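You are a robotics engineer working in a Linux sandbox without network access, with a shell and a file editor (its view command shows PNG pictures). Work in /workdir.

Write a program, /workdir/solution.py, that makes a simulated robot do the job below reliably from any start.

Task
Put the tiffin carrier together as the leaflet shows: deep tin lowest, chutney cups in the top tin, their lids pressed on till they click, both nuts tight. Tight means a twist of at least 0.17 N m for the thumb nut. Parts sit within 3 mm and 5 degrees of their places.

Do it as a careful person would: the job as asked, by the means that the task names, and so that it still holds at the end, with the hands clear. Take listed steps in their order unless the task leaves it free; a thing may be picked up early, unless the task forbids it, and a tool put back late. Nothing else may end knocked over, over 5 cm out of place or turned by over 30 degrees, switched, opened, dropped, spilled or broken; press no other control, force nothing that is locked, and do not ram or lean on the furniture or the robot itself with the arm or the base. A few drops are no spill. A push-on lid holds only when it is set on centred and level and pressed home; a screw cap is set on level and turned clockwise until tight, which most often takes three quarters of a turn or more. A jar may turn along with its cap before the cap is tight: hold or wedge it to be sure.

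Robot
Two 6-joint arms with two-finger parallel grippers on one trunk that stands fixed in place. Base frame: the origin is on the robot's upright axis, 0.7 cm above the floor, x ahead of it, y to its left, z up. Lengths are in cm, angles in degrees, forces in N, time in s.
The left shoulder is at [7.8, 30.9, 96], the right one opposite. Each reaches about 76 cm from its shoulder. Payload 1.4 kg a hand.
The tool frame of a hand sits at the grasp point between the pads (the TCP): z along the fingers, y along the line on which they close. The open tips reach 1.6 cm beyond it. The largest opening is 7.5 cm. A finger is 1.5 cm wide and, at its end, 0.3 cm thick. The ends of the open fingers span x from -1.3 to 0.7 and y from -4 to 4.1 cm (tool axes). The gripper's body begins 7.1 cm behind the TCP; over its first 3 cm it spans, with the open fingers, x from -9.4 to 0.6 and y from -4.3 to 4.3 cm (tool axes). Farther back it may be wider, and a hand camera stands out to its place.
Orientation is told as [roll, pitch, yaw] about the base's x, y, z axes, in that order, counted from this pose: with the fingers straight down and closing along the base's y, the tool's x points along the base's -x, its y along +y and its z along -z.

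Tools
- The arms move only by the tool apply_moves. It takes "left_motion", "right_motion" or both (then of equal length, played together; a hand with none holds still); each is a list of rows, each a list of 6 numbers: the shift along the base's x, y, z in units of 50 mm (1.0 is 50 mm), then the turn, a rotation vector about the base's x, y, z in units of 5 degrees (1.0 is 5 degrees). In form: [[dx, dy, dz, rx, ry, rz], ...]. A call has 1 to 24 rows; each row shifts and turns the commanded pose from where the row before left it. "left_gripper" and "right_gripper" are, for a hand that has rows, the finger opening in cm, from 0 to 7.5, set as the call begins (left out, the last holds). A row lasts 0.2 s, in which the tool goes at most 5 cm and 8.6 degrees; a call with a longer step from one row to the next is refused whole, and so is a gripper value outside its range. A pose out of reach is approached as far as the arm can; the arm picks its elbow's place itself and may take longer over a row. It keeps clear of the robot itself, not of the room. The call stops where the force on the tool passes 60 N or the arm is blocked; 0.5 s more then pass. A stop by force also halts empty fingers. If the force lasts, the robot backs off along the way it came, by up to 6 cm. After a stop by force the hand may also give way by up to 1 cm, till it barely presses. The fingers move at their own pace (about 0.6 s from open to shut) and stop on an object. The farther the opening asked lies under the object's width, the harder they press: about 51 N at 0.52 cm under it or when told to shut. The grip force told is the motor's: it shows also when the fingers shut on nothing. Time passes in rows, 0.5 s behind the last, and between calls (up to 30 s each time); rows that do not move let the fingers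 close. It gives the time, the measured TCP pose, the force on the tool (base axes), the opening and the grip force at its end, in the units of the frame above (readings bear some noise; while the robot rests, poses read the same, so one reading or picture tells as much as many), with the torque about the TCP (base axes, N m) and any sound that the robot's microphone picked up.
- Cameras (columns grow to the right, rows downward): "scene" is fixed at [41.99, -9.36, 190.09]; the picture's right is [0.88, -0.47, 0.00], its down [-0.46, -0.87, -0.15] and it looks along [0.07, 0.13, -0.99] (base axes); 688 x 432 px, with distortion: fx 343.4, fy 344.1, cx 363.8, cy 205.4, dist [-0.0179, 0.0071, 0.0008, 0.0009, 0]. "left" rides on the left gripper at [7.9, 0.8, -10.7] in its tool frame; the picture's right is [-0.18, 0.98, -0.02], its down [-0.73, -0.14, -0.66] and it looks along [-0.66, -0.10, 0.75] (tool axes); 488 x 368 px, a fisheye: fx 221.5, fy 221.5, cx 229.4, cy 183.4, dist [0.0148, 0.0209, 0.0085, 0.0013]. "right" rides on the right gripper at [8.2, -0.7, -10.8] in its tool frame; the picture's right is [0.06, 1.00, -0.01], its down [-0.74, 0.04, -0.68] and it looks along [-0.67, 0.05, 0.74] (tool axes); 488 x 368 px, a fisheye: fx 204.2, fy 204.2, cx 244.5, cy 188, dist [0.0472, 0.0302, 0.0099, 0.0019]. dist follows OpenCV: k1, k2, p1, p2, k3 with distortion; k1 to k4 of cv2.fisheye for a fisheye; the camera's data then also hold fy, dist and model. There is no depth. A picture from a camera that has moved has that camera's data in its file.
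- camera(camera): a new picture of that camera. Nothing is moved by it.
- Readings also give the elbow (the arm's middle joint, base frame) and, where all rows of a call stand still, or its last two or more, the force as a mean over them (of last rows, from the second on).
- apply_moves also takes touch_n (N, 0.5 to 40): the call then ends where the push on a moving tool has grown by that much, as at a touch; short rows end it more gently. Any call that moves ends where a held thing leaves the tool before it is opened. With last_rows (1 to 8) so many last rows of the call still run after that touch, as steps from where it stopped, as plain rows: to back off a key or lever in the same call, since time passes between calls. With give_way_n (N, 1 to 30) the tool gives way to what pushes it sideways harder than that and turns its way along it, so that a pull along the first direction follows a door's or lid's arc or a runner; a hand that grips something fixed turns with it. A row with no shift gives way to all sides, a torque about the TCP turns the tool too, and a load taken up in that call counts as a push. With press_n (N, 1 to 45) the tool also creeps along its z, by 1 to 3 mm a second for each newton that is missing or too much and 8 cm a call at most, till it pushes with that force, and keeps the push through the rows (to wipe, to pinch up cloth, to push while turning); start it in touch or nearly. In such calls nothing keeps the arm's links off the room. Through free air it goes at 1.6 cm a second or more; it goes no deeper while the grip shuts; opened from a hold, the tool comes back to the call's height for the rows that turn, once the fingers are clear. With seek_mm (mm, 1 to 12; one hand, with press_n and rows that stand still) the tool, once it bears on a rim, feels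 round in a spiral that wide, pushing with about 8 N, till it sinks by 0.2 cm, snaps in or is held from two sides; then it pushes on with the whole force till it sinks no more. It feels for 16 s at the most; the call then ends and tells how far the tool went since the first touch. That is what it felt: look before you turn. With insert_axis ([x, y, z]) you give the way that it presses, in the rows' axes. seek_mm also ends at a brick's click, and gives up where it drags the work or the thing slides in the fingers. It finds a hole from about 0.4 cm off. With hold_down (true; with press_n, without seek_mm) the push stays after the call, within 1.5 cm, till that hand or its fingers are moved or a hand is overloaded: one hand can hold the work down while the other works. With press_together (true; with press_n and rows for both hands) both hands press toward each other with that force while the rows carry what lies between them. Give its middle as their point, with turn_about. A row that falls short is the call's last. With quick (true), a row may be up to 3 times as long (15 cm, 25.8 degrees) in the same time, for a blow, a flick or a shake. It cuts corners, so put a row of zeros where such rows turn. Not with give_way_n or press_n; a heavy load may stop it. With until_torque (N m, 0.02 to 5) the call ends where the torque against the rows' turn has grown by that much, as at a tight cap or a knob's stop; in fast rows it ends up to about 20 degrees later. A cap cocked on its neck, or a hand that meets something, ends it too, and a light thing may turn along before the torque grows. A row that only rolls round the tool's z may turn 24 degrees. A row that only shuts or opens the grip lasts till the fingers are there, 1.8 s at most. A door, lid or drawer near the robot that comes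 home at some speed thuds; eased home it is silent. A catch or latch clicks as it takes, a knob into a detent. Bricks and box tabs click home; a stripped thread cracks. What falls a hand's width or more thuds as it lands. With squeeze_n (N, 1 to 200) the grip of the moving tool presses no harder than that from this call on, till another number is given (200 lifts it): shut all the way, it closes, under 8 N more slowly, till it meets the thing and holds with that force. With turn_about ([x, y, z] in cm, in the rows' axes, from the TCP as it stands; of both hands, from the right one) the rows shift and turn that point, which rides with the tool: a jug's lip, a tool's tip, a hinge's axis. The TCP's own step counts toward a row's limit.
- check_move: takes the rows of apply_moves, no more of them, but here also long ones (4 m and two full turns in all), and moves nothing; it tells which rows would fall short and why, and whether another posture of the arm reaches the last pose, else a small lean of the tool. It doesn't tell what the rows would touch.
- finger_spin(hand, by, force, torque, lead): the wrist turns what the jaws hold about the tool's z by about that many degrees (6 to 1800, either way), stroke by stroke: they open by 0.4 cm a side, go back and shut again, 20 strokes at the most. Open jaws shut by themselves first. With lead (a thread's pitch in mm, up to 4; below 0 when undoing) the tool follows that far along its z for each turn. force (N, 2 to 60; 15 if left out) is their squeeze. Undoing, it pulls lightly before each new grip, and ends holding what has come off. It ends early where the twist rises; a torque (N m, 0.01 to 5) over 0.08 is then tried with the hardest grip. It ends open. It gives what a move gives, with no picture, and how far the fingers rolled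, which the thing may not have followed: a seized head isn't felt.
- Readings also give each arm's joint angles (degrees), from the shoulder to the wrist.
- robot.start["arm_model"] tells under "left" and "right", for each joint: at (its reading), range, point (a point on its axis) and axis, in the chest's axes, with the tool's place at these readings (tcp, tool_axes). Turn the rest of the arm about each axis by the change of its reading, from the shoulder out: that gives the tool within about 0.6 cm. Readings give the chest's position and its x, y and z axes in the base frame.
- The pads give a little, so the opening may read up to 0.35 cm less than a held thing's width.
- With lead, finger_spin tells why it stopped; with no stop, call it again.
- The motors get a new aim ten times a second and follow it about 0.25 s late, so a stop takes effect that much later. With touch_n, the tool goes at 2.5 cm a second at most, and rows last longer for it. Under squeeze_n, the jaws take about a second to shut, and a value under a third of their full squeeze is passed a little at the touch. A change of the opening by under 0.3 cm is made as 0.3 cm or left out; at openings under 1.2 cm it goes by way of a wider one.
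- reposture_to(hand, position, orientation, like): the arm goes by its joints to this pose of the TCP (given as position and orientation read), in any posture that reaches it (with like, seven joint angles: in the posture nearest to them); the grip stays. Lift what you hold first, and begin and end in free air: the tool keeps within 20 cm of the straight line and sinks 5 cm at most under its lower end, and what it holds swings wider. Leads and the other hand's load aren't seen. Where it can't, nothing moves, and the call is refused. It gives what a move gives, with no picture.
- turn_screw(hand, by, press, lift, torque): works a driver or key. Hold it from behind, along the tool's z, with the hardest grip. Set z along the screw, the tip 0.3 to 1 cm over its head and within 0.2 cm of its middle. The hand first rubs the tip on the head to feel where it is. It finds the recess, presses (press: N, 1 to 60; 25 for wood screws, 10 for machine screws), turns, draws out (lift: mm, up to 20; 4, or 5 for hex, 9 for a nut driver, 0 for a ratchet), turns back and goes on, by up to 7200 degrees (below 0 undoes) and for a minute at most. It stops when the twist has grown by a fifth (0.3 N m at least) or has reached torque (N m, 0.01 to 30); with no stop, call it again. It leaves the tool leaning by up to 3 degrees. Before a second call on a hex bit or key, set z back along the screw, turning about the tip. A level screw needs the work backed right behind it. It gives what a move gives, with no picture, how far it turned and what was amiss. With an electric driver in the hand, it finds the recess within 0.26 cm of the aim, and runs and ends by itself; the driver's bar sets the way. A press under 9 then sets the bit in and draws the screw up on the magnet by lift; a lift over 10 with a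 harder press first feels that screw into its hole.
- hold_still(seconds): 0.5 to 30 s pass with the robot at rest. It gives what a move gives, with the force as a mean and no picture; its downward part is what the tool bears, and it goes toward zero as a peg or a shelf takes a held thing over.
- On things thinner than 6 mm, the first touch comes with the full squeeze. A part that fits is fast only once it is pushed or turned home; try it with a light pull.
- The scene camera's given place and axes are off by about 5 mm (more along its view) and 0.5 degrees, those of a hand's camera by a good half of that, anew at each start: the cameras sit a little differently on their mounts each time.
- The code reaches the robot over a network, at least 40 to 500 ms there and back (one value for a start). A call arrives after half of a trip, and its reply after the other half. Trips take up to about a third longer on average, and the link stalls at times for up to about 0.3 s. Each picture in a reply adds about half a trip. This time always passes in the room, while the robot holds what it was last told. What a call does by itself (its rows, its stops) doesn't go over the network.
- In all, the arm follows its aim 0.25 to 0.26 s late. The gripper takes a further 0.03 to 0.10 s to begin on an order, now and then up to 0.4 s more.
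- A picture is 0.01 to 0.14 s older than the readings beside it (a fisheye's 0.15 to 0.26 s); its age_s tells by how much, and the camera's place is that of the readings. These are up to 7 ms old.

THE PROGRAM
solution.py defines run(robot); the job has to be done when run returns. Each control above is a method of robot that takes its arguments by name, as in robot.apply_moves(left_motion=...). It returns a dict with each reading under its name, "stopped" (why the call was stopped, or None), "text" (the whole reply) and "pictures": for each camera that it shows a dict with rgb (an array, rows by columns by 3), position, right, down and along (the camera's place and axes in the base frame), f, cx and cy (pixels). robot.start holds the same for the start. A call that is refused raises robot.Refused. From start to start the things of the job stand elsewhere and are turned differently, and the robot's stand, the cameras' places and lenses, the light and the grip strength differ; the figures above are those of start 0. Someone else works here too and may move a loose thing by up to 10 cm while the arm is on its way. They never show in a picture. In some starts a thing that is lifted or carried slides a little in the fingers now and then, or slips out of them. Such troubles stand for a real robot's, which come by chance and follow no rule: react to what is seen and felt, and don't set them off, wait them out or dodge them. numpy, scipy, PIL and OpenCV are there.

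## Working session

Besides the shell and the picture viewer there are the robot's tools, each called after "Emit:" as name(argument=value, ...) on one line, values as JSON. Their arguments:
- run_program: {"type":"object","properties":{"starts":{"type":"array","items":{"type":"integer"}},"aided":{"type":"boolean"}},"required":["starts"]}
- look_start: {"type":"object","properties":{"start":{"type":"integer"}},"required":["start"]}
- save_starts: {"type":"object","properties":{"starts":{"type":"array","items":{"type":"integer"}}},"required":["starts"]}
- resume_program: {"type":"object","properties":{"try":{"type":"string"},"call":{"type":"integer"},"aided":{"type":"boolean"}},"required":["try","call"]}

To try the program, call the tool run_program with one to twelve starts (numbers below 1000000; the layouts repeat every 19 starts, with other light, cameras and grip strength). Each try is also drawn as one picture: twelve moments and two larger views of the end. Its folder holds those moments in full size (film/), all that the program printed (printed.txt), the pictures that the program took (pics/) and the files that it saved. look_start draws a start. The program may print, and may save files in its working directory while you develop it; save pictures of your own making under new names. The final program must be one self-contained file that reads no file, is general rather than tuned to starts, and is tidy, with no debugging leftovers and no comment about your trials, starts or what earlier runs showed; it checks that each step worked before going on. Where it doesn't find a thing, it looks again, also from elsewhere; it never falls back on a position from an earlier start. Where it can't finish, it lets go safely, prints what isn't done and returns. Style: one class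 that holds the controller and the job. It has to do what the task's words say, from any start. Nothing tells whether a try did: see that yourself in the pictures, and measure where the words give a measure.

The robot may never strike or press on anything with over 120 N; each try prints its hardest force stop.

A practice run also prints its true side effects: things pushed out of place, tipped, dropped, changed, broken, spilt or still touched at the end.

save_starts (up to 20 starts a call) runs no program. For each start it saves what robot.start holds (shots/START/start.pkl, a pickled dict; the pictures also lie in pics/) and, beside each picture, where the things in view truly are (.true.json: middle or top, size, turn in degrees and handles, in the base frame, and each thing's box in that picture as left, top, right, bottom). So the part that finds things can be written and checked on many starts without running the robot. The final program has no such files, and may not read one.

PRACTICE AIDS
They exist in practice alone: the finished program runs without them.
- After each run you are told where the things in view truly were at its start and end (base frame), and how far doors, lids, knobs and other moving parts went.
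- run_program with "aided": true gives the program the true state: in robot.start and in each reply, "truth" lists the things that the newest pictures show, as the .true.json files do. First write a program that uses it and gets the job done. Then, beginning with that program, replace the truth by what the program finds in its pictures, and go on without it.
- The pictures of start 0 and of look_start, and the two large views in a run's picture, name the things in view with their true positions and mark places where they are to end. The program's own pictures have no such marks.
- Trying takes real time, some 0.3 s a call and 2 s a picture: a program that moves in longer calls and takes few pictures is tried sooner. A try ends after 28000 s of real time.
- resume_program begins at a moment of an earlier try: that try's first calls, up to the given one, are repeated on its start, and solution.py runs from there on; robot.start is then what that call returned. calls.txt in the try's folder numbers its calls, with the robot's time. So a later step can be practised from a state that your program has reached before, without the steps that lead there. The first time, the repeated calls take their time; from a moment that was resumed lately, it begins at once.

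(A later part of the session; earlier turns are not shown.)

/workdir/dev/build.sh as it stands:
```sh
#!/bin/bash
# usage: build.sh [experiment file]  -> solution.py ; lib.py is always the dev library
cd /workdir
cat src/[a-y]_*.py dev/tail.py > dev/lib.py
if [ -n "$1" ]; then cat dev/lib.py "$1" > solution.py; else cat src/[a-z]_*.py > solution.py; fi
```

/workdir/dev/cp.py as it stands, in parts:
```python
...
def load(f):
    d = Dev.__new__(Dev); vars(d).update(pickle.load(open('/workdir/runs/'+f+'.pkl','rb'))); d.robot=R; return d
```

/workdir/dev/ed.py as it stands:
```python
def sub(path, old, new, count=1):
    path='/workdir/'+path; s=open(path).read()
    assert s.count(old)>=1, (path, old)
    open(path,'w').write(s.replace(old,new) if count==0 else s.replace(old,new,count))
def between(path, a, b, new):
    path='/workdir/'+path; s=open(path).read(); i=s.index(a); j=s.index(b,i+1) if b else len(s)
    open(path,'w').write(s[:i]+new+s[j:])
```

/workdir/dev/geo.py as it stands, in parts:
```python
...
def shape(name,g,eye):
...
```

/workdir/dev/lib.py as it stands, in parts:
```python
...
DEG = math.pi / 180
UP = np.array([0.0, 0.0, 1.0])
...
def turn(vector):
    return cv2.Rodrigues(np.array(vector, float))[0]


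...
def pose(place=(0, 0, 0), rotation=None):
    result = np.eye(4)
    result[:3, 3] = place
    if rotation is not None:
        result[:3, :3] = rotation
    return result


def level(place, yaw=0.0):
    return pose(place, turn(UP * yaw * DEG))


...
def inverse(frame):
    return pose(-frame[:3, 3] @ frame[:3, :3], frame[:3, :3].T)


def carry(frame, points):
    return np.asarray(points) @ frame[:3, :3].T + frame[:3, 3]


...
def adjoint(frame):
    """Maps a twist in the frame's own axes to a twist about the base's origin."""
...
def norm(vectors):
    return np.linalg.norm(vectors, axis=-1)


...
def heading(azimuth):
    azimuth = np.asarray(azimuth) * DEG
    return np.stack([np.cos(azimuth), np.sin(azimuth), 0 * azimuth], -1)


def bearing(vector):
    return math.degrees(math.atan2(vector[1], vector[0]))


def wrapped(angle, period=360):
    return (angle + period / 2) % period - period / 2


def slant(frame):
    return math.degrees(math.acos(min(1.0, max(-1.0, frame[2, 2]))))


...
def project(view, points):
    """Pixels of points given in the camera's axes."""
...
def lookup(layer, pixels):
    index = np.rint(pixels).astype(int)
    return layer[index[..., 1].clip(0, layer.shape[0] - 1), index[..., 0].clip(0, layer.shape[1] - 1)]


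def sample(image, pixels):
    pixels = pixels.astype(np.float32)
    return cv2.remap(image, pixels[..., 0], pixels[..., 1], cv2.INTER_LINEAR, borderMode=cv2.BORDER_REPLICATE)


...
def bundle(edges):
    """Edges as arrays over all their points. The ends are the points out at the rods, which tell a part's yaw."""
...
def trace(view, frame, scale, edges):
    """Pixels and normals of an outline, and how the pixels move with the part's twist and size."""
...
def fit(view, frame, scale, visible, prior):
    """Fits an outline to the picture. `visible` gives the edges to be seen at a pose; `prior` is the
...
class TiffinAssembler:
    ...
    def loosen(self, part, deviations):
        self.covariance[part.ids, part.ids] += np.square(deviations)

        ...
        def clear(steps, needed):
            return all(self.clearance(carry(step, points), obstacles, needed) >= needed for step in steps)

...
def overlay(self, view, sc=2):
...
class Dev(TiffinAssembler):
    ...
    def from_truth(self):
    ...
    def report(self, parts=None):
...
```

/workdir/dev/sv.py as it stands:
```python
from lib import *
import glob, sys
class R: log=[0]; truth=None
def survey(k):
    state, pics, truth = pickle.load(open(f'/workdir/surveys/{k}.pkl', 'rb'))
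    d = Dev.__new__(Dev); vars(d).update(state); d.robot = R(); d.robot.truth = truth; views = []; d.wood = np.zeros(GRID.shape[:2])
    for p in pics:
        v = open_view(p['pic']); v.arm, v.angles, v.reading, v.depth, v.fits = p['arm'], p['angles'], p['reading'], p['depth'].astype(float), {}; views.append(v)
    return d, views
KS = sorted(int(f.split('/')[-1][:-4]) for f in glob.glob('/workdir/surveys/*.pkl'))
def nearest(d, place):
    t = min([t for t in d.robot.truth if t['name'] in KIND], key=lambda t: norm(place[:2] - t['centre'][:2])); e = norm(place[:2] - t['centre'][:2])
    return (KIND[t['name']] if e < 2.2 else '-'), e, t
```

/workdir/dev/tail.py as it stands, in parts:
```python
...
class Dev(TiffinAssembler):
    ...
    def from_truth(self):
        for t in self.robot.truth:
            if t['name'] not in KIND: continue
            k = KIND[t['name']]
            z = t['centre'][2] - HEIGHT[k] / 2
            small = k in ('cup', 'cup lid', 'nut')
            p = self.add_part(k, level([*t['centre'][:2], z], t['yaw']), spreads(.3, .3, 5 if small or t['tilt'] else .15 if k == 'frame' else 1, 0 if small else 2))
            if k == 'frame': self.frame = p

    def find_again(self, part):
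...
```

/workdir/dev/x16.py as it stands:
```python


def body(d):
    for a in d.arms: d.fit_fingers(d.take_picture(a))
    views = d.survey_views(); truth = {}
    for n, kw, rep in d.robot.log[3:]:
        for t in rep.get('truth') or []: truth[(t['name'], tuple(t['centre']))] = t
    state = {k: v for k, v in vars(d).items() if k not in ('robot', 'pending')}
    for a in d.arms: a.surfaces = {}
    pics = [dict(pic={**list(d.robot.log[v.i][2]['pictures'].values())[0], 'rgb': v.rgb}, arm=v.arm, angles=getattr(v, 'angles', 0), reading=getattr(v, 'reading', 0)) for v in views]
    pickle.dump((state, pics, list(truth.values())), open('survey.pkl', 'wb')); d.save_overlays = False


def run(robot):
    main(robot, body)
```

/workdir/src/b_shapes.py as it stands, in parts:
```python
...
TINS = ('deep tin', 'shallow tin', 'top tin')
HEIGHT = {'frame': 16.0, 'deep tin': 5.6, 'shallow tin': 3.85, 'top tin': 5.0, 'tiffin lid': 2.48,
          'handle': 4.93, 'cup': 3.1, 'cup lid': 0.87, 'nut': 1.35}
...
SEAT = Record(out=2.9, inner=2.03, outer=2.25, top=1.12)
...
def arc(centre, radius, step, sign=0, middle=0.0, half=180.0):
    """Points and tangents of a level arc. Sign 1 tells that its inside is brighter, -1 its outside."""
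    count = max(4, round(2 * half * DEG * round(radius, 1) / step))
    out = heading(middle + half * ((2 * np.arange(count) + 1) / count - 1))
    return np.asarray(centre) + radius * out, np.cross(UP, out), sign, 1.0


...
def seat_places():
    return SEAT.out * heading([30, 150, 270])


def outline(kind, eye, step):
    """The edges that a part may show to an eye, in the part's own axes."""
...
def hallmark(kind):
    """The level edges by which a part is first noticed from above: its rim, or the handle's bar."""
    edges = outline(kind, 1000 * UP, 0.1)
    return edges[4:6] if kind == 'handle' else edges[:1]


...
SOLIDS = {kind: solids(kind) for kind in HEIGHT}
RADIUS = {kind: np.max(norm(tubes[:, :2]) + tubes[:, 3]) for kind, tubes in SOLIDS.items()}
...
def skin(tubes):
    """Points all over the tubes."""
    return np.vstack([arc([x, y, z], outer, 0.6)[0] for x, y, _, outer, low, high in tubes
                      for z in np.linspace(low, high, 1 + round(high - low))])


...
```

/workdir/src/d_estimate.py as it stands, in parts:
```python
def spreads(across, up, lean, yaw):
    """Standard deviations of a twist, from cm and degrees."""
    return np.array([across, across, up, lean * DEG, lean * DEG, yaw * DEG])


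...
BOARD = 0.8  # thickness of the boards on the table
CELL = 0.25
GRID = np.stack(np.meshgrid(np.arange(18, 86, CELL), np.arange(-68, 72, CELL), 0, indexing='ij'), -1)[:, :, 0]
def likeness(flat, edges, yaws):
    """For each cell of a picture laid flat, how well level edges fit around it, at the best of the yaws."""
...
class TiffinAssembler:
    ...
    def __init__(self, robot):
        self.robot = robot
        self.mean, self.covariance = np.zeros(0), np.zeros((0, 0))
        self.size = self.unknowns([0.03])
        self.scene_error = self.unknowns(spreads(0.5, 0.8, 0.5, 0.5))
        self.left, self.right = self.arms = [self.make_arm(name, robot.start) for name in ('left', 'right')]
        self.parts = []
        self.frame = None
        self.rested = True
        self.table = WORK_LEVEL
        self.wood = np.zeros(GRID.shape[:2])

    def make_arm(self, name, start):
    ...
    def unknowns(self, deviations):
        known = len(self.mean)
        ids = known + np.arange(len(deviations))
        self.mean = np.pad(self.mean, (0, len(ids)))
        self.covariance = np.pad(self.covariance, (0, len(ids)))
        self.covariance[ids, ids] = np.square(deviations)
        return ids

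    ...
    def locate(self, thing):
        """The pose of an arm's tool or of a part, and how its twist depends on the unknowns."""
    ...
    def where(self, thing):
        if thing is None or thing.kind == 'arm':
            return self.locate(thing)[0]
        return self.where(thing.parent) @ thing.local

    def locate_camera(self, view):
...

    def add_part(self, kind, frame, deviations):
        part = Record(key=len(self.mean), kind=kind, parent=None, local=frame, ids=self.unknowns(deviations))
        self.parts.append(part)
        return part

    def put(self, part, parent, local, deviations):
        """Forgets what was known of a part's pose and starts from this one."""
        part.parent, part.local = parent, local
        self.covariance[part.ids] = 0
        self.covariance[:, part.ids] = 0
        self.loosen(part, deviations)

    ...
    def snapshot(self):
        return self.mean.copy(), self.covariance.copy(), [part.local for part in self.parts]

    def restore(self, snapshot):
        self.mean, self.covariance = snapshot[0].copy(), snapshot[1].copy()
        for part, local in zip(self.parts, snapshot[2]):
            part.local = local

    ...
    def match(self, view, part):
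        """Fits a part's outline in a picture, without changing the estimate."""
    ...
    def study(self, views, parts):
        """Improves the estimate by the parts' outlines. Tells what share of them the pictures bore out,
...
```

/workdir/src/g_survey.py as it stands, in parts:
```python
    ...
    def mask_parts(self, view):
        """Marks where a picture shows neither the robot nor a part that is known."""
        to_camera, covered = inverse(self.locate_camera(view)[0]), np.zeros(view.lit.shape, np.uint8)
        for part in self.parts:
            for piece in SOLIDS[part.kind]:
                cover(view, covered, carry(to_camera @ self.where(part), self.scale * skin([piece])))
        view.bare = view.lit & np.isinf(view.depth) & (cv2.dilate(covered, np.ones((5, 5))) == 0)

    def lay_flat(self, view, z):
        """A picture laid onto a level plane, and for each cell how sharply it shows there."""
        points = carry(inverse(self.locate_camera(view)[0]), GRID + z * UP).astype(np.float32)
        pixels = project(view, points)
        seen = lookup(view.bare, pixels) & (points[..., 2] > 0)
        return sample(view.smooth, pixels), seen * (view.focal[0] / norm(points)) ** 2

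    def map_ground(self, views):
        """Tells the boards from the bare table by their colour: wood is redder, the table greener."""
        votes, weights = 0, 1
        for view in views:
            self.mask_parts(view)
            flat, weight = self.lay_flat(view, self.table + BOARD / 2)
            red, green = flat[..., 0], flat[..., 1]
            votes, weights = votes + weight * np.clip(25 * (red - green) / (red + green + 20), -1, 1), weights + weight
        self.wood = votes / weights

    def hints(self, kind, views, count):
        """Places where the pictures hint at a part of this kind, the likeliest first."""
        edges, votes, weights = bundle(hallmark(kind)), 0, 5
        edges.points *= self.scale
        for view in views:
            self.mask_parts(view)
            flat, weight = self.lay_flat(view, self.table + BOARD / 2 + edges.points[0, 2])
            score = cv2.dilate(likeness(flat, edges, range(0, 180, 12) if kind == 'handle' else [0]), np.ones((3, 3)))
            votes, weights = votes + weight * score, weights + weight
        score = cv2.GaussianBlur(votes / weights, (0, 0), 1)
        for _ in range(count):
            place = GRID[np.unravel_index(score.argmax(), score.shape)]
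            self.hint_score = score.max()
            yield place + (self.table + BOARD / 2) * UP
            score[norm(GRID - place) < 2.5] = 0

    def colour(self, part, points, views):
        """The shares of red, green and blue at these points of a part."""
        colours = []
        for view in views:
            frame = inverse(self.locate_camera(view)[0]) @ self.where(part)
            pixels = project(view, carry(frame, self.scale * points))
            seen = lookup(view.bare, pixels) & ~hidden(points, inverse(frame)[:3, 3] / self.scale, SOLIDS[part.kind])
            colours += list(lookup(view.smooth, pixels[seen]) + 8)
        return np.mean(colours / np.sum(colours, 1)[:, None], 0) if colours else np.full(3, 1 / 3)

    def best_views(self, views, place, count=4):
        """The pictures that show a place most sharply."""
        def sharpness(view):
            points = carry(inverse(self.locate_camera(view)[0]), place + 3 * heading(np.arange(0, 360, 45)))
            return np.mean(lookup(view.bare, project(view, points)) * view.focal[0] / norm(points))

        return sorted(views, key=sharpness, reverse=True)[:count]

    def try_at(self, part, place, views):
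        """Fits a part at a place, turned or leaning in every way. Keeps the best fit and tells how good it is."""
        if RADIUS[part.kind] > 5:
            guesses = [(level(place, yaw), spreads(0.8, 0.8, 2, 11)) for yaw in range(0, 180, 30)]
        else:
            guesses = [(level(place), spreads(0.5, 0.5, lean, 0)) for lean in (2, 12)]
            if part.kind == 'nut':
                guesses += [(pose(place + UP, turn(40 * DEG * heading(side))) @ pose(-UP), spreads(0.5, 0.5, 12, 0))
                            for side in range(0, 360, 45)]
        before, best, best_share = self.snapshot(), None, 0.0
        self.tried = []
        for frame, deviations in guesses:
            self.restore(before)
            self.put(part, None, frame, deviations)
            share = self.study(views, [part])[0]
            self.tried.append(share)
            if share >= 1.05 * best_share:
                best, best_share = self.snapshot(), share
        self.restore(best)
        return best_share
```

```bash
cd /workdir/dev; cat > e.py <<'E'
from ed import *
sub('src/d_estimate.py', """        self.parts = []
        self.frame = None
""", """        self.kit = [Record(key=key, kind=kind, parent=None, local=np.eye(4), ids=self.unknowns(np.zeros(6)))
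                    for key, kind in enumerate(KIT)]
        self.parts = []  # those of the kit whose place is known
        self.frame = self.kit[0]
""")
sub('src/d_estimate.py', """        self.wood = np.zeros(GRID.shape[:2])
""", """        self.wood = np.zeros(GRID.shape[:2])  # 1 on a board, -1 on the bare table
        self.inland = np.full(GRID.shape[:2], 9.0)  # how far each cell is from the table's edge
""")
between('src/d_estimate.py', "    def add_part", "    def put(", "")
sub('src/b_shapes.py', "HEIGHT = {", "KIT = ('frame', 'top tin', 'tiffin lid', 'deep tin', 'shallow tin', 'handle') + 3 * ('cup lid',) + 3 * ('cup',) + 2 * ('nut',)\nHEIGHT = {")
between('src/g_survey.py', "    def lay_flat", "    def colour", '''    def lay_flat(self, view, z):
        """A picture laid onto a level plane, and for each cell how sharply and surely it shows there."""
        camera, slope = self.locate_camera(view)
        points = carry(inverse(camera), GRID + z * UP).astype(np.float32)
        pixels = project(view, points)
        sure = view.arm is None
        if view.arm and self.parts:
            frame, frame_slope = self.locate(self.parts[0])
            slope = adjoint(inverse(frame))[:2] @ (slope - frame_slope)
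            sure = 1 / (1 + np.trace(slope @ self.covariance @ slope.T) / 0.6 ** 2) ** 2
        seen = lookup(view.bare, pixels) & (points[..., 2] > 0)
        return sample(view.smooth, pixels), sure * seen * (view.focal[0] / norm(points)) ** 2

    def map_ground(self, views):
        """Tells the boards from the bare table, which most of a picture shows, by their redder colour."""
        votes, weights = 0, 1
        middle = norm((GRID - self.where(self.frame)[:3, 3] - [8, 0, 0]) * [1.5, 1, 0]) < 35
        for view in views:
            self.mask_parts(view)
            flat, weight = self.lay_flat(view, self.table + BOARD / 2)
            red = (flat[..., 0] - flat[..., 1]) / (flat[..., 0] + flat[..., 1] + 20)
            if np.count_nonzero(weight[middle]) > 0.2 * middle.sum():
                red -= np.percentile(red[middle & (weight > 0)], 20)
                votes, weights = votes + weight * np.clip((red - 0.15) / 0.08, -1, 1), weights + weight
        self.wood = votes / weights
        bare = cv2.morphologyEx((self.wood < -0.5).astype(np.uint8), cv2.MORPH_OPEN, np.ones((5, 5)))
        border = max(cv2.findContours(bare, cv2.RETR_EXTERNAL, cv2.CHAIN_APPROX_SIMPLE)[0], key=cv2.contourArea)
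        self.inland = CELL * cv2.distanceTransform(cv2.fillConvexPoly(0 * bare, cv2.convexHull(border), 1), cv2.DIST_L2, 5)

    def hints(self, kind, views, count=8):
        """Places where the pictures hint at a part of this kind, the likeliest first."""
        edges, votes, weights, places = bundle(hallmark(kind)), 0, 5, []
        edges.points *= self.scale
        for view in views:
            self.mask_parts(view)
            flat, weight = self.lay_flat(view, self.table + BOARD / 2 + edges.points[0, 2])
            score = likeness(flat, edges, range(0, 180, 12) if kind == 'handle' else [0])
            if kind == 'handle':
                light = flat.sum(-1) + 1
                score = score * (1.1 - cv2.GaussianBlur(light, (0, 0), 1.5) / cv2.blur(light, (25, 25)))
            votes, weights = votes + weight * cv2.dilate(score, np.ones((3, 3))), weights + weight
        score = cv2.GaussianBlur(votes / weights, (0, 0), 1) * (self.inland > 0)
        score *= np.min([norm((GRID - arm.foot)[..., :2]) for arm in self.arms], 0) < 76
        for _ in range(count):
            place = GRID[np.unravel_index(score.argmax(), score.shape)]
            places.append(place + (self.table + BOARD / 2) * UP)
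            score[norm(GRID - place) < 2 + RADIUS[kind] / 2] = 0
        return places

''')
sub('src/g_survey.py', "        self.tried = []\n", "")
sub('src/g_survey.py', "            self.tried.append(share)\n", "")
open('/workdir/src/g_survey.py', 'a').write('''
    def seats_greenness(self, tin, views):
        """How much greener a tin is where the rings for the cups should be than right across from there."""
        rings = np.vstack([arc(seat + SEAT.top * UP, (SEAT.inner + SEAT.outer) / 2, 0.3)[0] for seat in seat_places()])
        return (self.colour(tin, rings, views) - self.colour(tin, rings * [-1, -1, 1], views))[1]

    def plausibility(self, part, views):
        """What a part's height and colour add to or take from the rating of its outline."""
        place = self.where(part)
        lowest = carry(place, self.scale * skin(SOLIDS[part.kind]))[:, 2].min()
        off = abs(lowest - self.table - BOARD / 2) - (0.7 if self.frame in self.parts and part is not self.frame else 2.5)
        red, green, blue = self.colour(part, arc(HEIGHT[part.kind] * UP, 0.6 * RADIUS[part.kind], 0.3)[0], views)
        tint = {'cup lid': red - green - 0.1, 'cup': green - red + 0.07, 'nut': 2 * green - blue - red - 0.08}.get(part.kind, 0)
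        if part.kind == 'top tin':
            tint = 12 * (abs(self.seats_greenness(part, views)) - 0.01)
        self.cues = np.array([off, 100 * red, 100 * green, 100 * blue, 100 * tint])
        return 2 * min(0, tint) - 0.4 * max(0, off)

    def discover(self, part, views):
        """Looks in the pictures for a part whose place is not known."""
        places = self.hints(part.kind, views)
        self.parts.append(part)
        before, best, best_rating = self.snapshot(), None, 0.36
        for place in places:
            self.restore(before)
            near = self.best_views(views, place)
            rating = self.try_at(part, place, near) + self.plausibility(part, near)
            self.rated(part, rating)
            if rating > best_rating:
                best, best_rating, best_near = self.snapshot(), rating, near
            if rating > 0.5:
                break
        self.restore(best or before)
        if best is None:
            self.parts.remove(part)
            return
        if part.kind == 'top tin' and self.seats_greenness(part, best_near) < 0:
            self.put(part, None, part.local @ level([0, 0, 0], 180), spreads(0.2, 0.2, 1, 1))
            best_near = []
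        self.study([view for view in views if not any(view is used for used in best_near)], [part])
        self.table = self.where(self.frame)[2, 3] if self.frame in self.parts else self.where(part)[2, 3] - BOARD

    def discover_all(self, views):
        """Finds the frame, with the help of other large parts if need be, and then the rest."""
        for part in 2 * self.kit[:3]:
            if self.frame not in self.parts and part not in self.parts:
                self.discover(part, views)
        if self.frame in self.parts:
            self.map_ground(views)
            for part in self.kit:
                if part not in self.parts:
                    self.discover(part, views)
''')
sub('dev/tail.py', "p = self.add_part(k, level([*t['centre'][:2], z], t['yaw']), spreads", "p = [p for p in self.kit if p.kind == k and p not in self.parts][0]; self.parts.append(p); self.put(p, None, level([*t['centre'][:2], z], t['yaw']), spreads")
sub('dev/tail.py', "            if k == 'frame': self.frame = p\n", "")
sub('dev/sv.py', "d.wood = np.zeros(GRID.shape[:2])", "d.wood = np.zeros(GRID.shape[:2]); d.inland = d.wood + 9; d.kit = [Record(key=key, kind=kind, parent=None, local=np.eye(4), ids=d.unknowns(np.zeros(6))) for key, kind in enumerate(KIT)]; d.frame = d.kit[0]")
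E
python e.py; ./build.sh dev/x16.py; cat > t32.py <<'E'
from sv import *
for k in map(int, sys.argv[1:]):
    d, views = survey(k); t0 = time.time(); rows = []
    def rated(part, rating):
        T = d.where(part); name, e, t = nearest(d, carry(T, HEIGHT[part.kind] / 2 * UP)); rows.append((k, part.kind, name, rating, d.cues, T[:3, 3]))
    d.rated = rated; d.discover_all(views); bad = [p.kind + ' missing' for p in d.kit if p not in d.parts]
    for p in d.parts:
        T = d.where(p); name, e, t = nearest(d, carry(T, HEIGHT[p.kind] / 2 * UP)); yaw = wrapped(bearing(T[:3, 0]) - t['yaw'], 360 if p.kind == 'top tin' else 180) * (RADIUS[p.kind] > 5)
        if name != p.kind or abs(yaw) > 4 or abs(slant(T) - t['tilt']) > 5: bad.append('%s is %s yaw %.0f tilt %.0f/%d' % (p.kind, name, yaw, slant(T), t['tilt']))
    print(k, '%.0fs' % (time.time() - t0), len(rows), bad); pickle.dump(rows, open('/tmp/rows_%d.pkl' % k, 'wb'))
    if d.frame in d.parts:
        d.map_ground(views); im = np.dstack([128 + 127 * d.wood] * 3); im[d.inland == 0, 0] = 255; im[d.inland == 0, 1:] *= .5; cv2.imwrite('/tmp/wood_%02d.png' % k, im[::-1, ::-1].astype(np.uint8))
E
cat > t33.py <<'E'
import pickle,glob,numpy as np
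np.set_printoptions(precision=1,suppress=True,linewidth=170)
R=[r for f in glob.glob('/tmp/rows_*.pkl') for r in pickle.load(open(f,'rb'))]
for kind in dict.fromkeys(r[1] for r in R):
    ok=sorted([r for r in R if r[1]==kind==r[2]],key=lambda r:r[3]); no=sorted([r for r in R if r[1]==kind!=r[2]],key=lambda r:-r[3])
    c=np.array([r[4] for r in ok])
    print(kind,'true',['%d:%.2f'%(r[0],r[3]) for r in ok[:3]],'med %.2f'%ok[len(ok)//2][3],c.min(0),c.max(0),'false',len(no),['%d:%.2f %s'%(r[0],r[3],r[2]) for r in no[:3]])
E
cat > all32.sh <<'E'
export OMP_NUM_THREADS=1; K=$(ls ../surveys | sed 's/.pkl//' | sort -n); python t32.py $(echo "$K" | awk 'NR%2') > /tmp/a.txt & python t32.py $(echo "$K" | awk 'NR%2==0') > /tmp/b.txt; wait; cat /tmp/a.txt /tmp/b.txt | tr '\n' ';'; echo; python t33.py
E
bash all32.sh; python mont.py /tmp/m.png 4 0.7 /tmp/wood_*.png
```

```text
1 20s 32 ['top tin is top tin yaw 121 tilt 1/0'];3 16s 18 [];6 18s 23 ['shallow tin missing'];11 21s 43 ['cup missing', 'cup missing'];19 18s 37 ['handle is - yaw 1 tilt 1/0', 'cup lid is - yaw -0 tilt 1/0', 'cup lid is - yaw -0 tilt 0/0', 'cup lid is - yaw 0 tilt 1/0', 'cup is - yaw -0 tilt 1/0', 'nut is - yaw -0 tilt 0/0'];21 30s 77 ['top tin missing', 'shallow tin missing', 'handle missing', 'cup lid missing', 'cup missing', 'cup missing', 'cup missing', 'nut missing', 'nut is nut yaw 0 tilt 12/0'];23 24s 38 [];25 21s 31 [];27 18s 39 [];2 28s 61 ['top tin missing', 'shallow tin missing', 'handle missing', 'cup missing', 'nut is nut yaw -0 tilt 1/9'];5 21s 33 [];9 18s 22 ['nut is nut yaw -0 tilt 6/0'];12 16s 18 ['cup lid is cup lid yaw 0 tilt 2/14'];20 17s 25 ['nut is nut yaw 0 tilt 5/0'];22 16s 19 [];24 15s 17 [];26 17s 37 [];
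frame true ['2:0.52', '21:0.53', '22:0.58'] med 0.68 [-2.5 32.1 33.6 27.6  0. ] [-1.5 36.4 36.4 32.4  0. ] false 46 ['25:0.30 -', '1:0.26 -', '20:0.26 deep tin']
top tin true ['25:0.02', '2:0.14', '21:0.22'] med 0.52 [ -0.7  31.1  34.1  29.4 -11.8] [ 0.1 34.4 37.  32.8 18. ] false 57 ['11:0.46 -', '19:0.34 shallow tin', '1:0.31 shallow tin']
tiffin lid true ['25:0.47', '21:0.51', '6:0.55'] med 0.69 [-0.6 32.3 32.6 29.9  0. ] [ 0.1 35.5 35.2 33.   0. ] false 7 ['25:0.09 -', '25:0.08 -', '25:0.07 -']
deep tin true ['21:0.41', '2:0.46', '23:0.47'] med 0.59 [-0.5 33.7 32.  30.6  0. ] [ 0.3 36.6 34.2 33.2  0. ] false 21 ['23:0.43 shallow tin', '2:0.42 top tin', '2:0.41 shallow tin']
shallow tin true ['2:0.12', '21:0.28', '6:0.34'] med 0.56 [-0.6 33.6 32.2 30.5  0. ] [ 0.8 35.8 34.4 33.1  0. ] false 21 ['2:0.35 top tin', '21:0.34 top tin', '2:0.18 frame']
handle true ['21:0.24', '2:0.36', '23:0.66'] med 0.74 [-0.7 33.7 33.3 25.7  0. ] [ 0.8 41.  35.5 31.6  0. ] false 15 ['19:0.75 -', '2:0.24 -', '2:0.19 -']
cup lid true ['21:0.28', '2:0.59', '2:0.60'] med 0.78 [-0.6 39.9 29.5 14.2 -3.9] [ 1.  54.9 34.5 26.2 15.5] false 12 ['19:0.85 -', '19:0.84 -', '19:0.68 -']
cup true ['2:0.25', '2:0.27', '21:0.31'] med 0.49 [-0.7 32.6 31.9 29.3  2. ] [ 0.3 37.5 34.6 33.4  8.9] false 122 ['19:0.49 -', '19:0.48 -', '2:0.30 -']
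nut true ['21:0.34', '23:0.47', '23:0.48'] med 0.66 [-0.6 36.1 34.  15.6 -5.9] [ 0.4 46.9 38.5 29.9  7.4] false 15 ['19:0.77 -', '23:0.38 -', '21:0.31 -']
```

View /tmp/m.png

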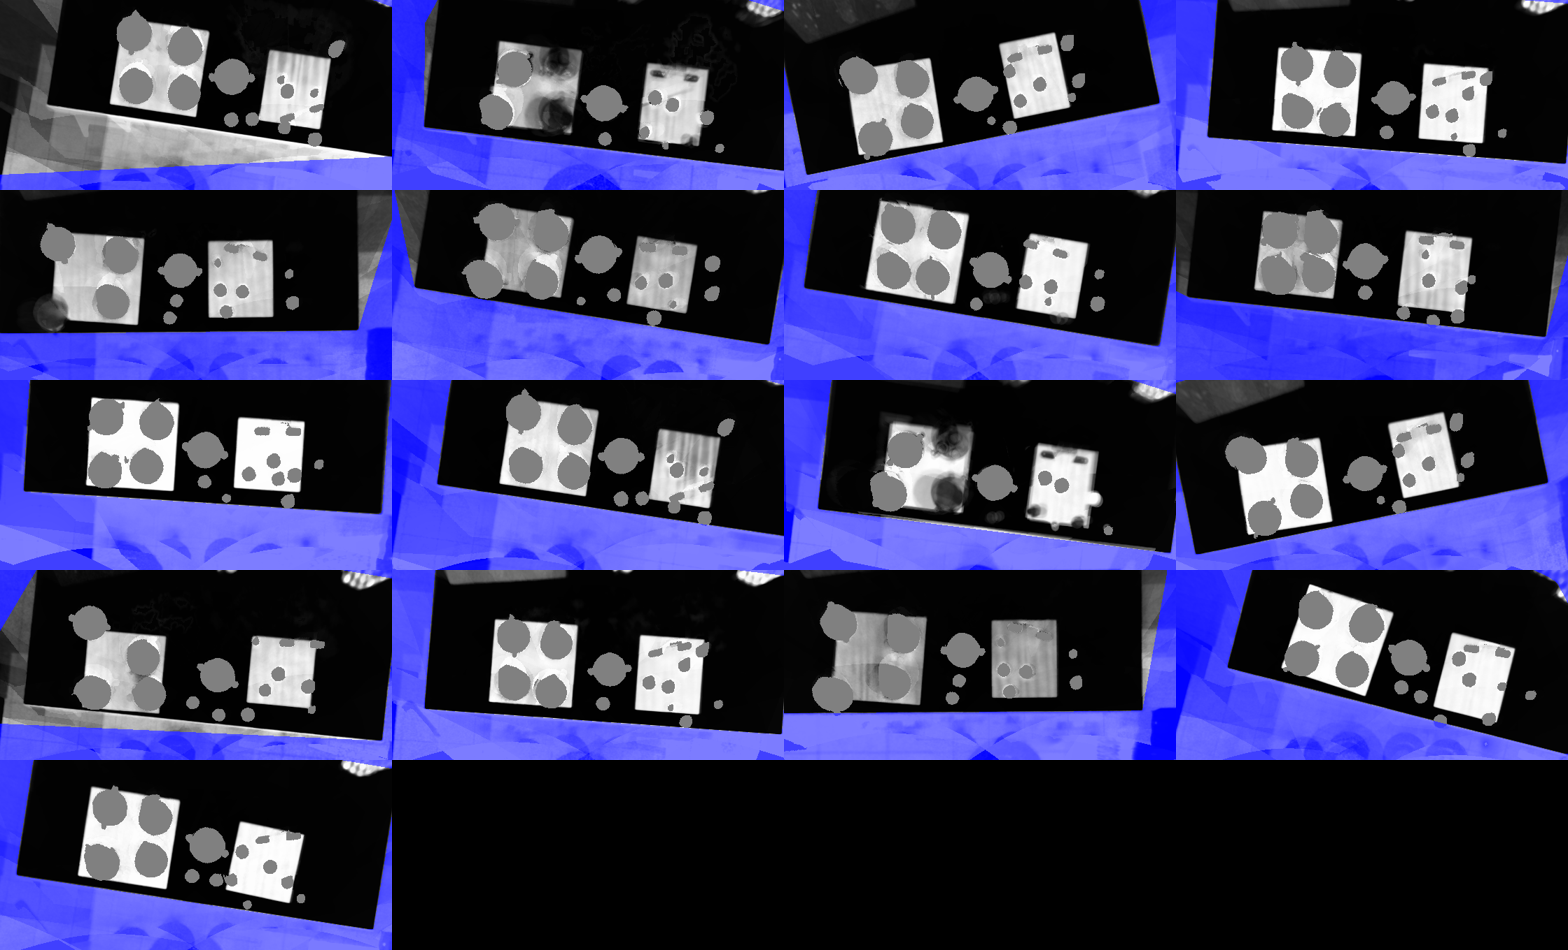

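```bash
cd /workdir/dev; cat > t34.py <<'E'
from sv import *
k=int(sys.argv[1]); n=int(sys.argv[2]); d, views = survey(k); d.rated=lambda p,r: print(p.kind, d.where(p)[:3,3], round(r,2), end='; ')
for p in d.kit[:n]: d.discover(p, views)
d.report(); print(d.scale)
for v in views: v.fits={}; [d.match(v,p) for p in d.parts]
for v in views: v.bare=v.lit&np.isinf(v.depth)
print([[i for i,v in enumerate(views) if v is w][0] for w in d.best_views(views,d.where(d.frame)[:3,3])])
ims=[cv2.resize(overlay(d,v),(488,368),interpolation=cv2.INTER_AREA) for v in views[1:]]
cv2.imwrite('/tmp/m.png',np.vstack([np.hstack(ims[:4]),np.hstack(ims[4:])])[...,::-1])
E
python t34.py 21 1
```

```text
frame [49.72 -3.8  74.84] 0.53; [0] frame       true [48.5, -3.9, 82.1] -106.0 0 err [1.37 0.14 0.41] yaw -0.0 tilt 1.0
1.009204658861969
[3, 4, 8, 6]
```

View /tmp/m.png

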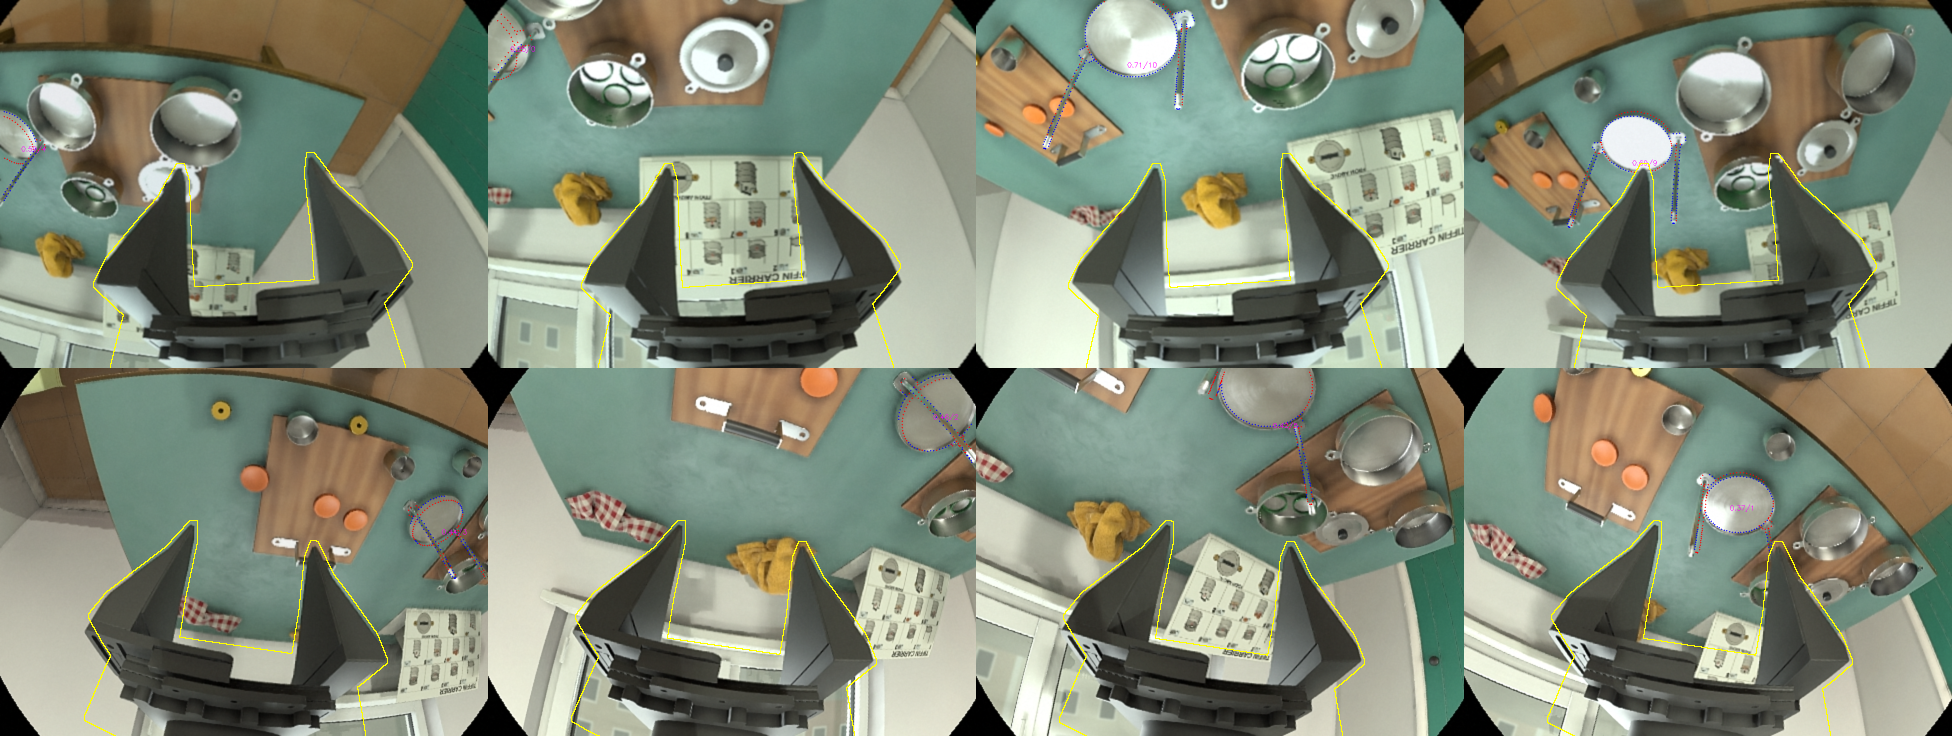

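```bash
cd /workdir/dev; cat > t35.py <<'E'
from sv import *
import lib
old = lib.search
def make(gens, count2, keep, blur):
  def search(view, pixels, normals, motion, weights, prior):
    values, vectors = np.linalg.eigh(prior)
    root = vectors * np.sqrt(values.clip(0))
    some = np.searchsorted(np.cumsum(weights), np.linspace(0.004, 0.996, min(len(pixels), 120)) * weights.sum())
    pixels, motion = pixels[some], motion[some] @ root
    layers = np.rint(np.arctan2(normals[some, 1], normals[some, 0]) / (math.pi / 8)).astype(int) % 8
    sizes, axes = np.linalg.eigh(np.einsum('nij,nik->jk', motion, motion) / len(some))
    sizes = np.sqrt(sizes.clip(1e-9))
    if sizes.max() < 1.2:
        return np.zeros(len(prior))
    random, best = np.random.default_rng(0), np.zeros((1, len(prior)))
    spread = 1.3 * (sizes > 0.5)
    stages = [(int(np.clip(40 * sizes[-1] * sizes[-2], 1000, 8000)), 2.0)] + [(count2, 1.5)] * int(gens * np.sum(np.log2(sizes.clip(2) / 2))) + [(2000, 1.0), (1000, 0.5), (500, 0)]
    for count, width in stages:
        first, second, third = best[random.integers(len(best), size=(3, count))]
        guesses = first + random.random((count, 1)) ** 2 * (second - third) + spread * random.normal(size=first.shape) @ axes.T
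        guesses[:len(best)] = best
        moved = np.rint(pixels + (guesses @ motion.reshape(-1, len(prior)).T).reshape(count, -1, 2)).astype(int)
        x, y = moved[..., 0].clip(0, view.lit.shape[1] - 1), moved[..., 1].clip(0, view.lit.shape[0] - 1)
        score = np.mean(view.slopes[layers, y, x] * view.clear[y, x], 1) - 0.002 * np.sum(guesses ** 2, 1)
        best = guesses[np.argsort(-score)[:min(count, 2000) // keep]]
        spread = np.minimum(0.5, blur * width / sizes) * (sizes > 0.5)
    return root @ best[0]
  return search
V = {'old': old, 'g1': make(1, 2000, 25, 1), 'g1b.5': make(1, 2000, 25, .5), 'g2b.5': make(2, 1000, 12, .5), 'g1b.25': make(1, 2000, 25, .25), 'g2k6b.25': make(2, 1000, 6, .25)}
res = {n: [] for n in V}; T = dict.fromkeys(V, 0)
for k in KS:
    d, views = survey(k); d.from_truth()
    for p in d.parts: d.loosen(p, spreads(1, .5, 1, 5))
    for v in views[1:]:
        for p in (d.frame, d.kit[3], d.kit[5]):
            row = []
            for n, f in V.items():
                lib.search = f; t = time.time(); m = d.match(v, p); T[n] += time.time() - t; row.append(m.share * m.weight / (m.weight + 10) if m else 0)
            if max(row) > .5:
                for n, r in zip(V, row): res[n].append(r / max(row))
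for n in V: print(n, len(res[n]), np.mean(np.array(res[n]) > .9).round(3), np.mean(np.array(res[n]) > .75).round(3), round(T[n]))
E
OMP_NUM_THREADS=1 python t35.py
```

```text
old 303 0.993 1.0 10
g1 303 0.993 1.0 16
g1b.5 303 0.983 1.0 16
g2b.5 303 0.99 1.0 16
g1b.25 303 0.987 1.0 16
g2k6b.25 303 0.983 1.0 16
```

```bash
cd /workdir/dev; python - <<'E' > t36.py
s=open('t35.py').read(); print(s[:s.index('res = {')] + '''
for k in (21, 2):
  d, views = survey(k); d.from_truth(); d.loosen(d.frame, spreads(1,1,1,5)); d.parts=[d.frame]; d.study([views[3],views[4]],[d.frame])
  for n, f in V.items():
    lib.search = f; print(k, n, ['%.2f/%d'%(m.share,m.surprise) for m in [d.match(v, d.frame) for v in views[5:]]])
  d, views = survey(k); d.from_truth(); print(d.study(views,d.parts), d.study(views,d.parts), ['%.2f/%d'%(m.share,m.surprise) for m in [d.match(v, d.frame) for v in views[5:]]])
  for a in d.arms: print(d.mean[a.joint_error[:6]], d.mean[a.foot_error]*[1,1,1,57,57,57], d.mean[a.mount_error]*[1,1,1,57,57,57])
''')
E
OMP_NUM_THREADS=1 python t36.py
```

```text
21 old ['0.64/12', '0.58/7', '0.55/4', '0.72/6']
21 g1 ['0.65/12', '0.56/8', '0.53/4', '0.70/5']
21 g1b.5 ['0.64/12', '0.57/8', '0.56/4', '0.68/5']
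21 g2b.5 ['0.66/12', '0.57/8', '0.54/4', '0.72/6']
21 g1b.25 ['0.64/12', '0.57/7', '0.54/4', '0.71/6']
21 g2k6b.25 ['0.64/12', '0.59/8', '0.53/4', '0.70/5']
(np.float64(0.606223055803787), np.float64(9839.300000000001)) (np.float64(0.6244266842447299), np.float64(9836.900000000001)) ['0.65/0', '0.58/7', '0.49/5', '0.71/4']
[-0.04 -0.   -0.07 -4.61  0.18 -0.62] [-1.17 -0.89 -0.03  0.09 -0.68  0.9 ] [ 0.06 -0.11  0.27  0.4   0.4  -0.28]
[-0.05 -0.22  0.09 -4.07 -1.31 -1.55] [-1.13  0.38  0.26 -0.09 -0.12 -1.22] [-0.21 -0.26  0.45  0.01 -0.3  -0.13]
2 old ['0.57/14', '0.66/7', '0.73/4', '0.72/4']
2 g1 ['0.57/14', '0.66/7', '0.68/3', '0.70/5']
2 g1b.5 ['0.57/14', '0.67/7', '0.71/4', '0.72/4']
2 g2b.5 ['0.57/14', '0.66/7', '0.72/4', '0.69/5']
2 g1b.25 ['0.58/14', '0.65/7', '0.73/4', '0.69/6']
2 g2k6b.25 ['0.57/14', '0.65/7', '0.71/3', '0.71/4']
(np.float64(0.5966473532153103), np.float64(9955.799999999997)) (np.float64(0.6139410168389414), np.float64(9979.3)) ['0.56/0', '0.66/1', '0.68/7', '0.72/4']
[-0.03  0.13 -0.24 -3.83  0.57  0.12] [-1.34 -0.86 -0.22  0.61 -0.61  0.85] [-0.13 -0.23 -0.16  0.18  0.    0.05]
[-0.04 -0.16  0.12 -4.52 -1.32 -1.65] [-1.44  0.5   0.67 -0.04 -0.3  -1.05] [ 0.12 -0.07 -0.34  0.06 -0.06  0.09]
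```

```bash
cd /workdir/dev; cat > e.py <<'E'
from ed import *
between('src/g_survey.py', "    def best_views", "    def seats_greenness", '''    def by_sharpness(self, views, place):
        """The pictures, beginning with the one that shows a place most sharply."""
        def sharpness(view):
            points = carry(inverse(self.locate_camera(view)[0]), place + 3 * heading(np.arange(0, 360, 45)))
            return np.mean(lookup(view.bare, project(view, points)) * view.focal[0] / norm(points))

        return sorted(views, key=sharpness, reverse=True)

    def try_poses(self, part, guesses, views):
        """The pose that a part fits best at, starting from each of the guesses."""
        before, best, best_share = self.snapshot(), None, 0.0
        for frame, deviations in guesses:
            self.put(part, None, frame, deviations)
            share = self.study(views, [part])[0]
            if share >= 1.05 * best_share:
                best, best_share = (part.local, deviations), share
            self.restore(before)
        return best

    def try_at(self, part, place, views):
        """Fits a part at a place, however it is turned or leans there, and rates the fit."""
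        if RADIUS[part.kind] > 5:
            guesses = [(level(place, yaw), spreads(1.0, 0.8, 2, 9)) for yaw in range(0, 180, 20)]
        else:
            guesses = [(level(place), spreads(0.5, 0.5, lean, 0)) for lean in (2, 12)]
            if part.kind == 'nut':
                guesses += [(pose(place + UP, turn(40 * DEG * heading(side))) @ pose(-UP), spreads(0.5, 0.5, 12, 0))
                            for side in range(0, 360, 45)]
        views = self.by_sharpness(views, place)
        self.put(part, None, *self.try_poses(part, guesses, views[:3]))
        if part.kind == 'top tin' and self.seats_greenness(part, views[:4]) < 0:
            part.local = part.local @ level([0, 0, 0], 180)
        share = self.study(views[:4], [part])[0]
        self.study(views[4:], [part])
        return share + self.plausibility(part, views[:4])

''')
between('src/g_survey.py', "            near = self.best_views", "        self.table = self.where(self.frame)[2, 3] if", '''            rating = self.try_at(part, place, views)
            self.rated(part, rating)
            if rating > best_rating:
                best, best_rating = self.snapshot(), rating
            if rating > 0.5:
                break
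        self.restore(best or before)
        if best is None:
            self.parts.remove(part)
            return
''')
sub('dev/sv.py', "def nearest(d, place):\n", "def nearest(d, place):\n    if d.frame in d.parts and len(d.parts) > 1: place = place - d.where(d.frame)[:3, 3] + [t for t in d.robot.truth if t['name'] == 'tiffin frame'][0]['centre']\n")
E
python e.py; ./build.sh dev/x16.py; bash all32.sh
```

```text
1 21s 25 ['top tin is top tin yaw 120 tilt 1/0'];3 17s 18 [];6 18s 23 ['shallow tin missing'];11 21s 45 ['shallow tin missing', 'cup missing', 'cup missing', 'deep tin is shallow tin yaw -0 tilt 1/0'];19 15s 36 [];21 27s 56 ['top tin missing', 'shallow tin missing', 'deep tin is shallow tin yaw 0 tilt 2/0', 'nut is nut yaw 0 tilt 13/0', 'nut is nut yaw -0 tilt 4/9'];23 18s 30 [];25 18s 24 [];27 19s 32 [];2 20s 25 ['top tin is top tin yaw -120 tilt 1/0'];5 18s 26 [];9 13s 15 [];12 15s 18 ['cup lid is cup lid yaw 0 tilt 4/14'];20 16s 25 ['nut is nut yaw 0 tilt 7/0'];22 16s 25 [];24 15s 17 ['nut is nut yaw 0 tilt 12/0'];26 17s 37 [];
frame true ['21:0.50', '11:0.56', '26:0.63'] med 0.68 [-2.5 32.1 33.6 27.6  0. ] [-1.  36.4 36.4 32.4  0. ] false 46 ['9:0.36 -', '1:0.35 -', '20:0.30 -']
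top tin true ['21:-0.03', '21:0.22', '2:0.37'] med 0.56 [-0.7 31.1 34.  29.4 -3.1] [ 1.  34.4 37.  32.8 18.7] false 21 ['2:0.26 deep tin', '2:0.25 shallow tin', '1:0.23 deep tin']
tiffin lid true ['25:0.47', '21:0.51', '6:0.55'] med 0.67 [-0.6 32.3 32.6 29.8  0. ] [ 0.3 36.1 35.2 33.   0. ] false 7 ['25:0.28 shallow tin', '25:0.18 deep tin', '25:0.07 -']
deep tin true ['21:-0.00', '23:0.50', '22:0.51'] med 0.60 [-0.5 33.6 32.  30.9  0. ] [ 0.6 36.6 34.3 33.2  0. ] false 8 ['11:0.51 shallow tin', '21:0.44 shallow tin', '21:0.42 top tin']
shallow tin true ['6:0.31', '25:0.54', '1:0.54'] med 0.58 [-0.6 33.4 32.2 30.9  0. ] [-0.  35.9 34.  33.1  0. ] false 23 ['6:0.10 -', '11:0.09 -', '11:0.07 -']
handle true ['23:0.66', '3:0.67', '5:0.68'] med 0.74 [-0.7 33.7 33.3 25.7  0. ] [ 0.2 41.  35.5 31.6  0. ] false 0 []
cup lid true ['2:0.61', '2:0.64', '25:0.64'] med 0.80 [-0.6 40.  29.5 14.3 -3.9] [ 0.3 54.9 34.5 26.2 15.5] false 0 []
cup true ['11:0.35', '11:0.36', '11:0.36'] med 0.50 [-0.7 33.7 31.9 29.3  1.9] [ 0.1 37.5 34.5 33.4  7.2] false 104 ['21:0.38 -', '21:0.38 -', '5:0.37 handle']
nut true ['23:0.46', '23:0.46', '23:0.50'] med 0.66 [-0.6 36.1 34.  15.3 -5.9] [ 0.  47.1 38.5 29.9  7.4] false 13 ['23:0.35 -', '23:0.33 -', '23:0.27 -']
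```

```bash
cd /workdir/dev; sed -i 's/d.best_views/d.by_sharpness/' t34.py; python t34.py 11 4;  python t34.py 21 1
```

```text
frame [50.74 19.13 74.33] 0.16; frame [56.98 -1.45 73.88] 0.56; top tin [55.28 32.78 75.39] 0.18; top tin [70.63 31.06 75.56] -0.05; top tin [69.94 15.06 74.18] 0.56; tiffin lid [53.21 19.1  74.36] 0.67; deep tin [71.04 31.01 73.07] 0.51; [0] frame       true [55.4, -2.3, 81.6] -117.0 0 err [ 0.78  0.06 -0.67] yaw -0.1 tilt 1.7
[0] top tin     true [68.4, 14.7, 76.8] -54.0 0 err [ 1.06  0.15 -0.02] yaw -0.7 tilt 2.5
[0] tiffin lid  true [52.2, 18.7, 75.6] -178.0 0 err [0.83 0.25 0.23] yaw -0.1 tilt 1.7
[0] deep tin    true [53.9, 32.3, 77.1] -3.0 0 err [17.08 -1.35 -1.22] yaw 28.5 tilt 1.8
1.0034847762434769
[7, 3, 6, 2, 0, 5, 1, 8, 4]
frame [49.91 -3.99 73.58] 0.5; [0] frame       true [48.5, -3.9, 82.1] -106.0 0 err [ 1.34 -0.03 -0.37] yaw -0.6 tilt 0.7
1.019347692267516
[3, 4, 8, 6, 7, 0, 5, 1, 2]
```

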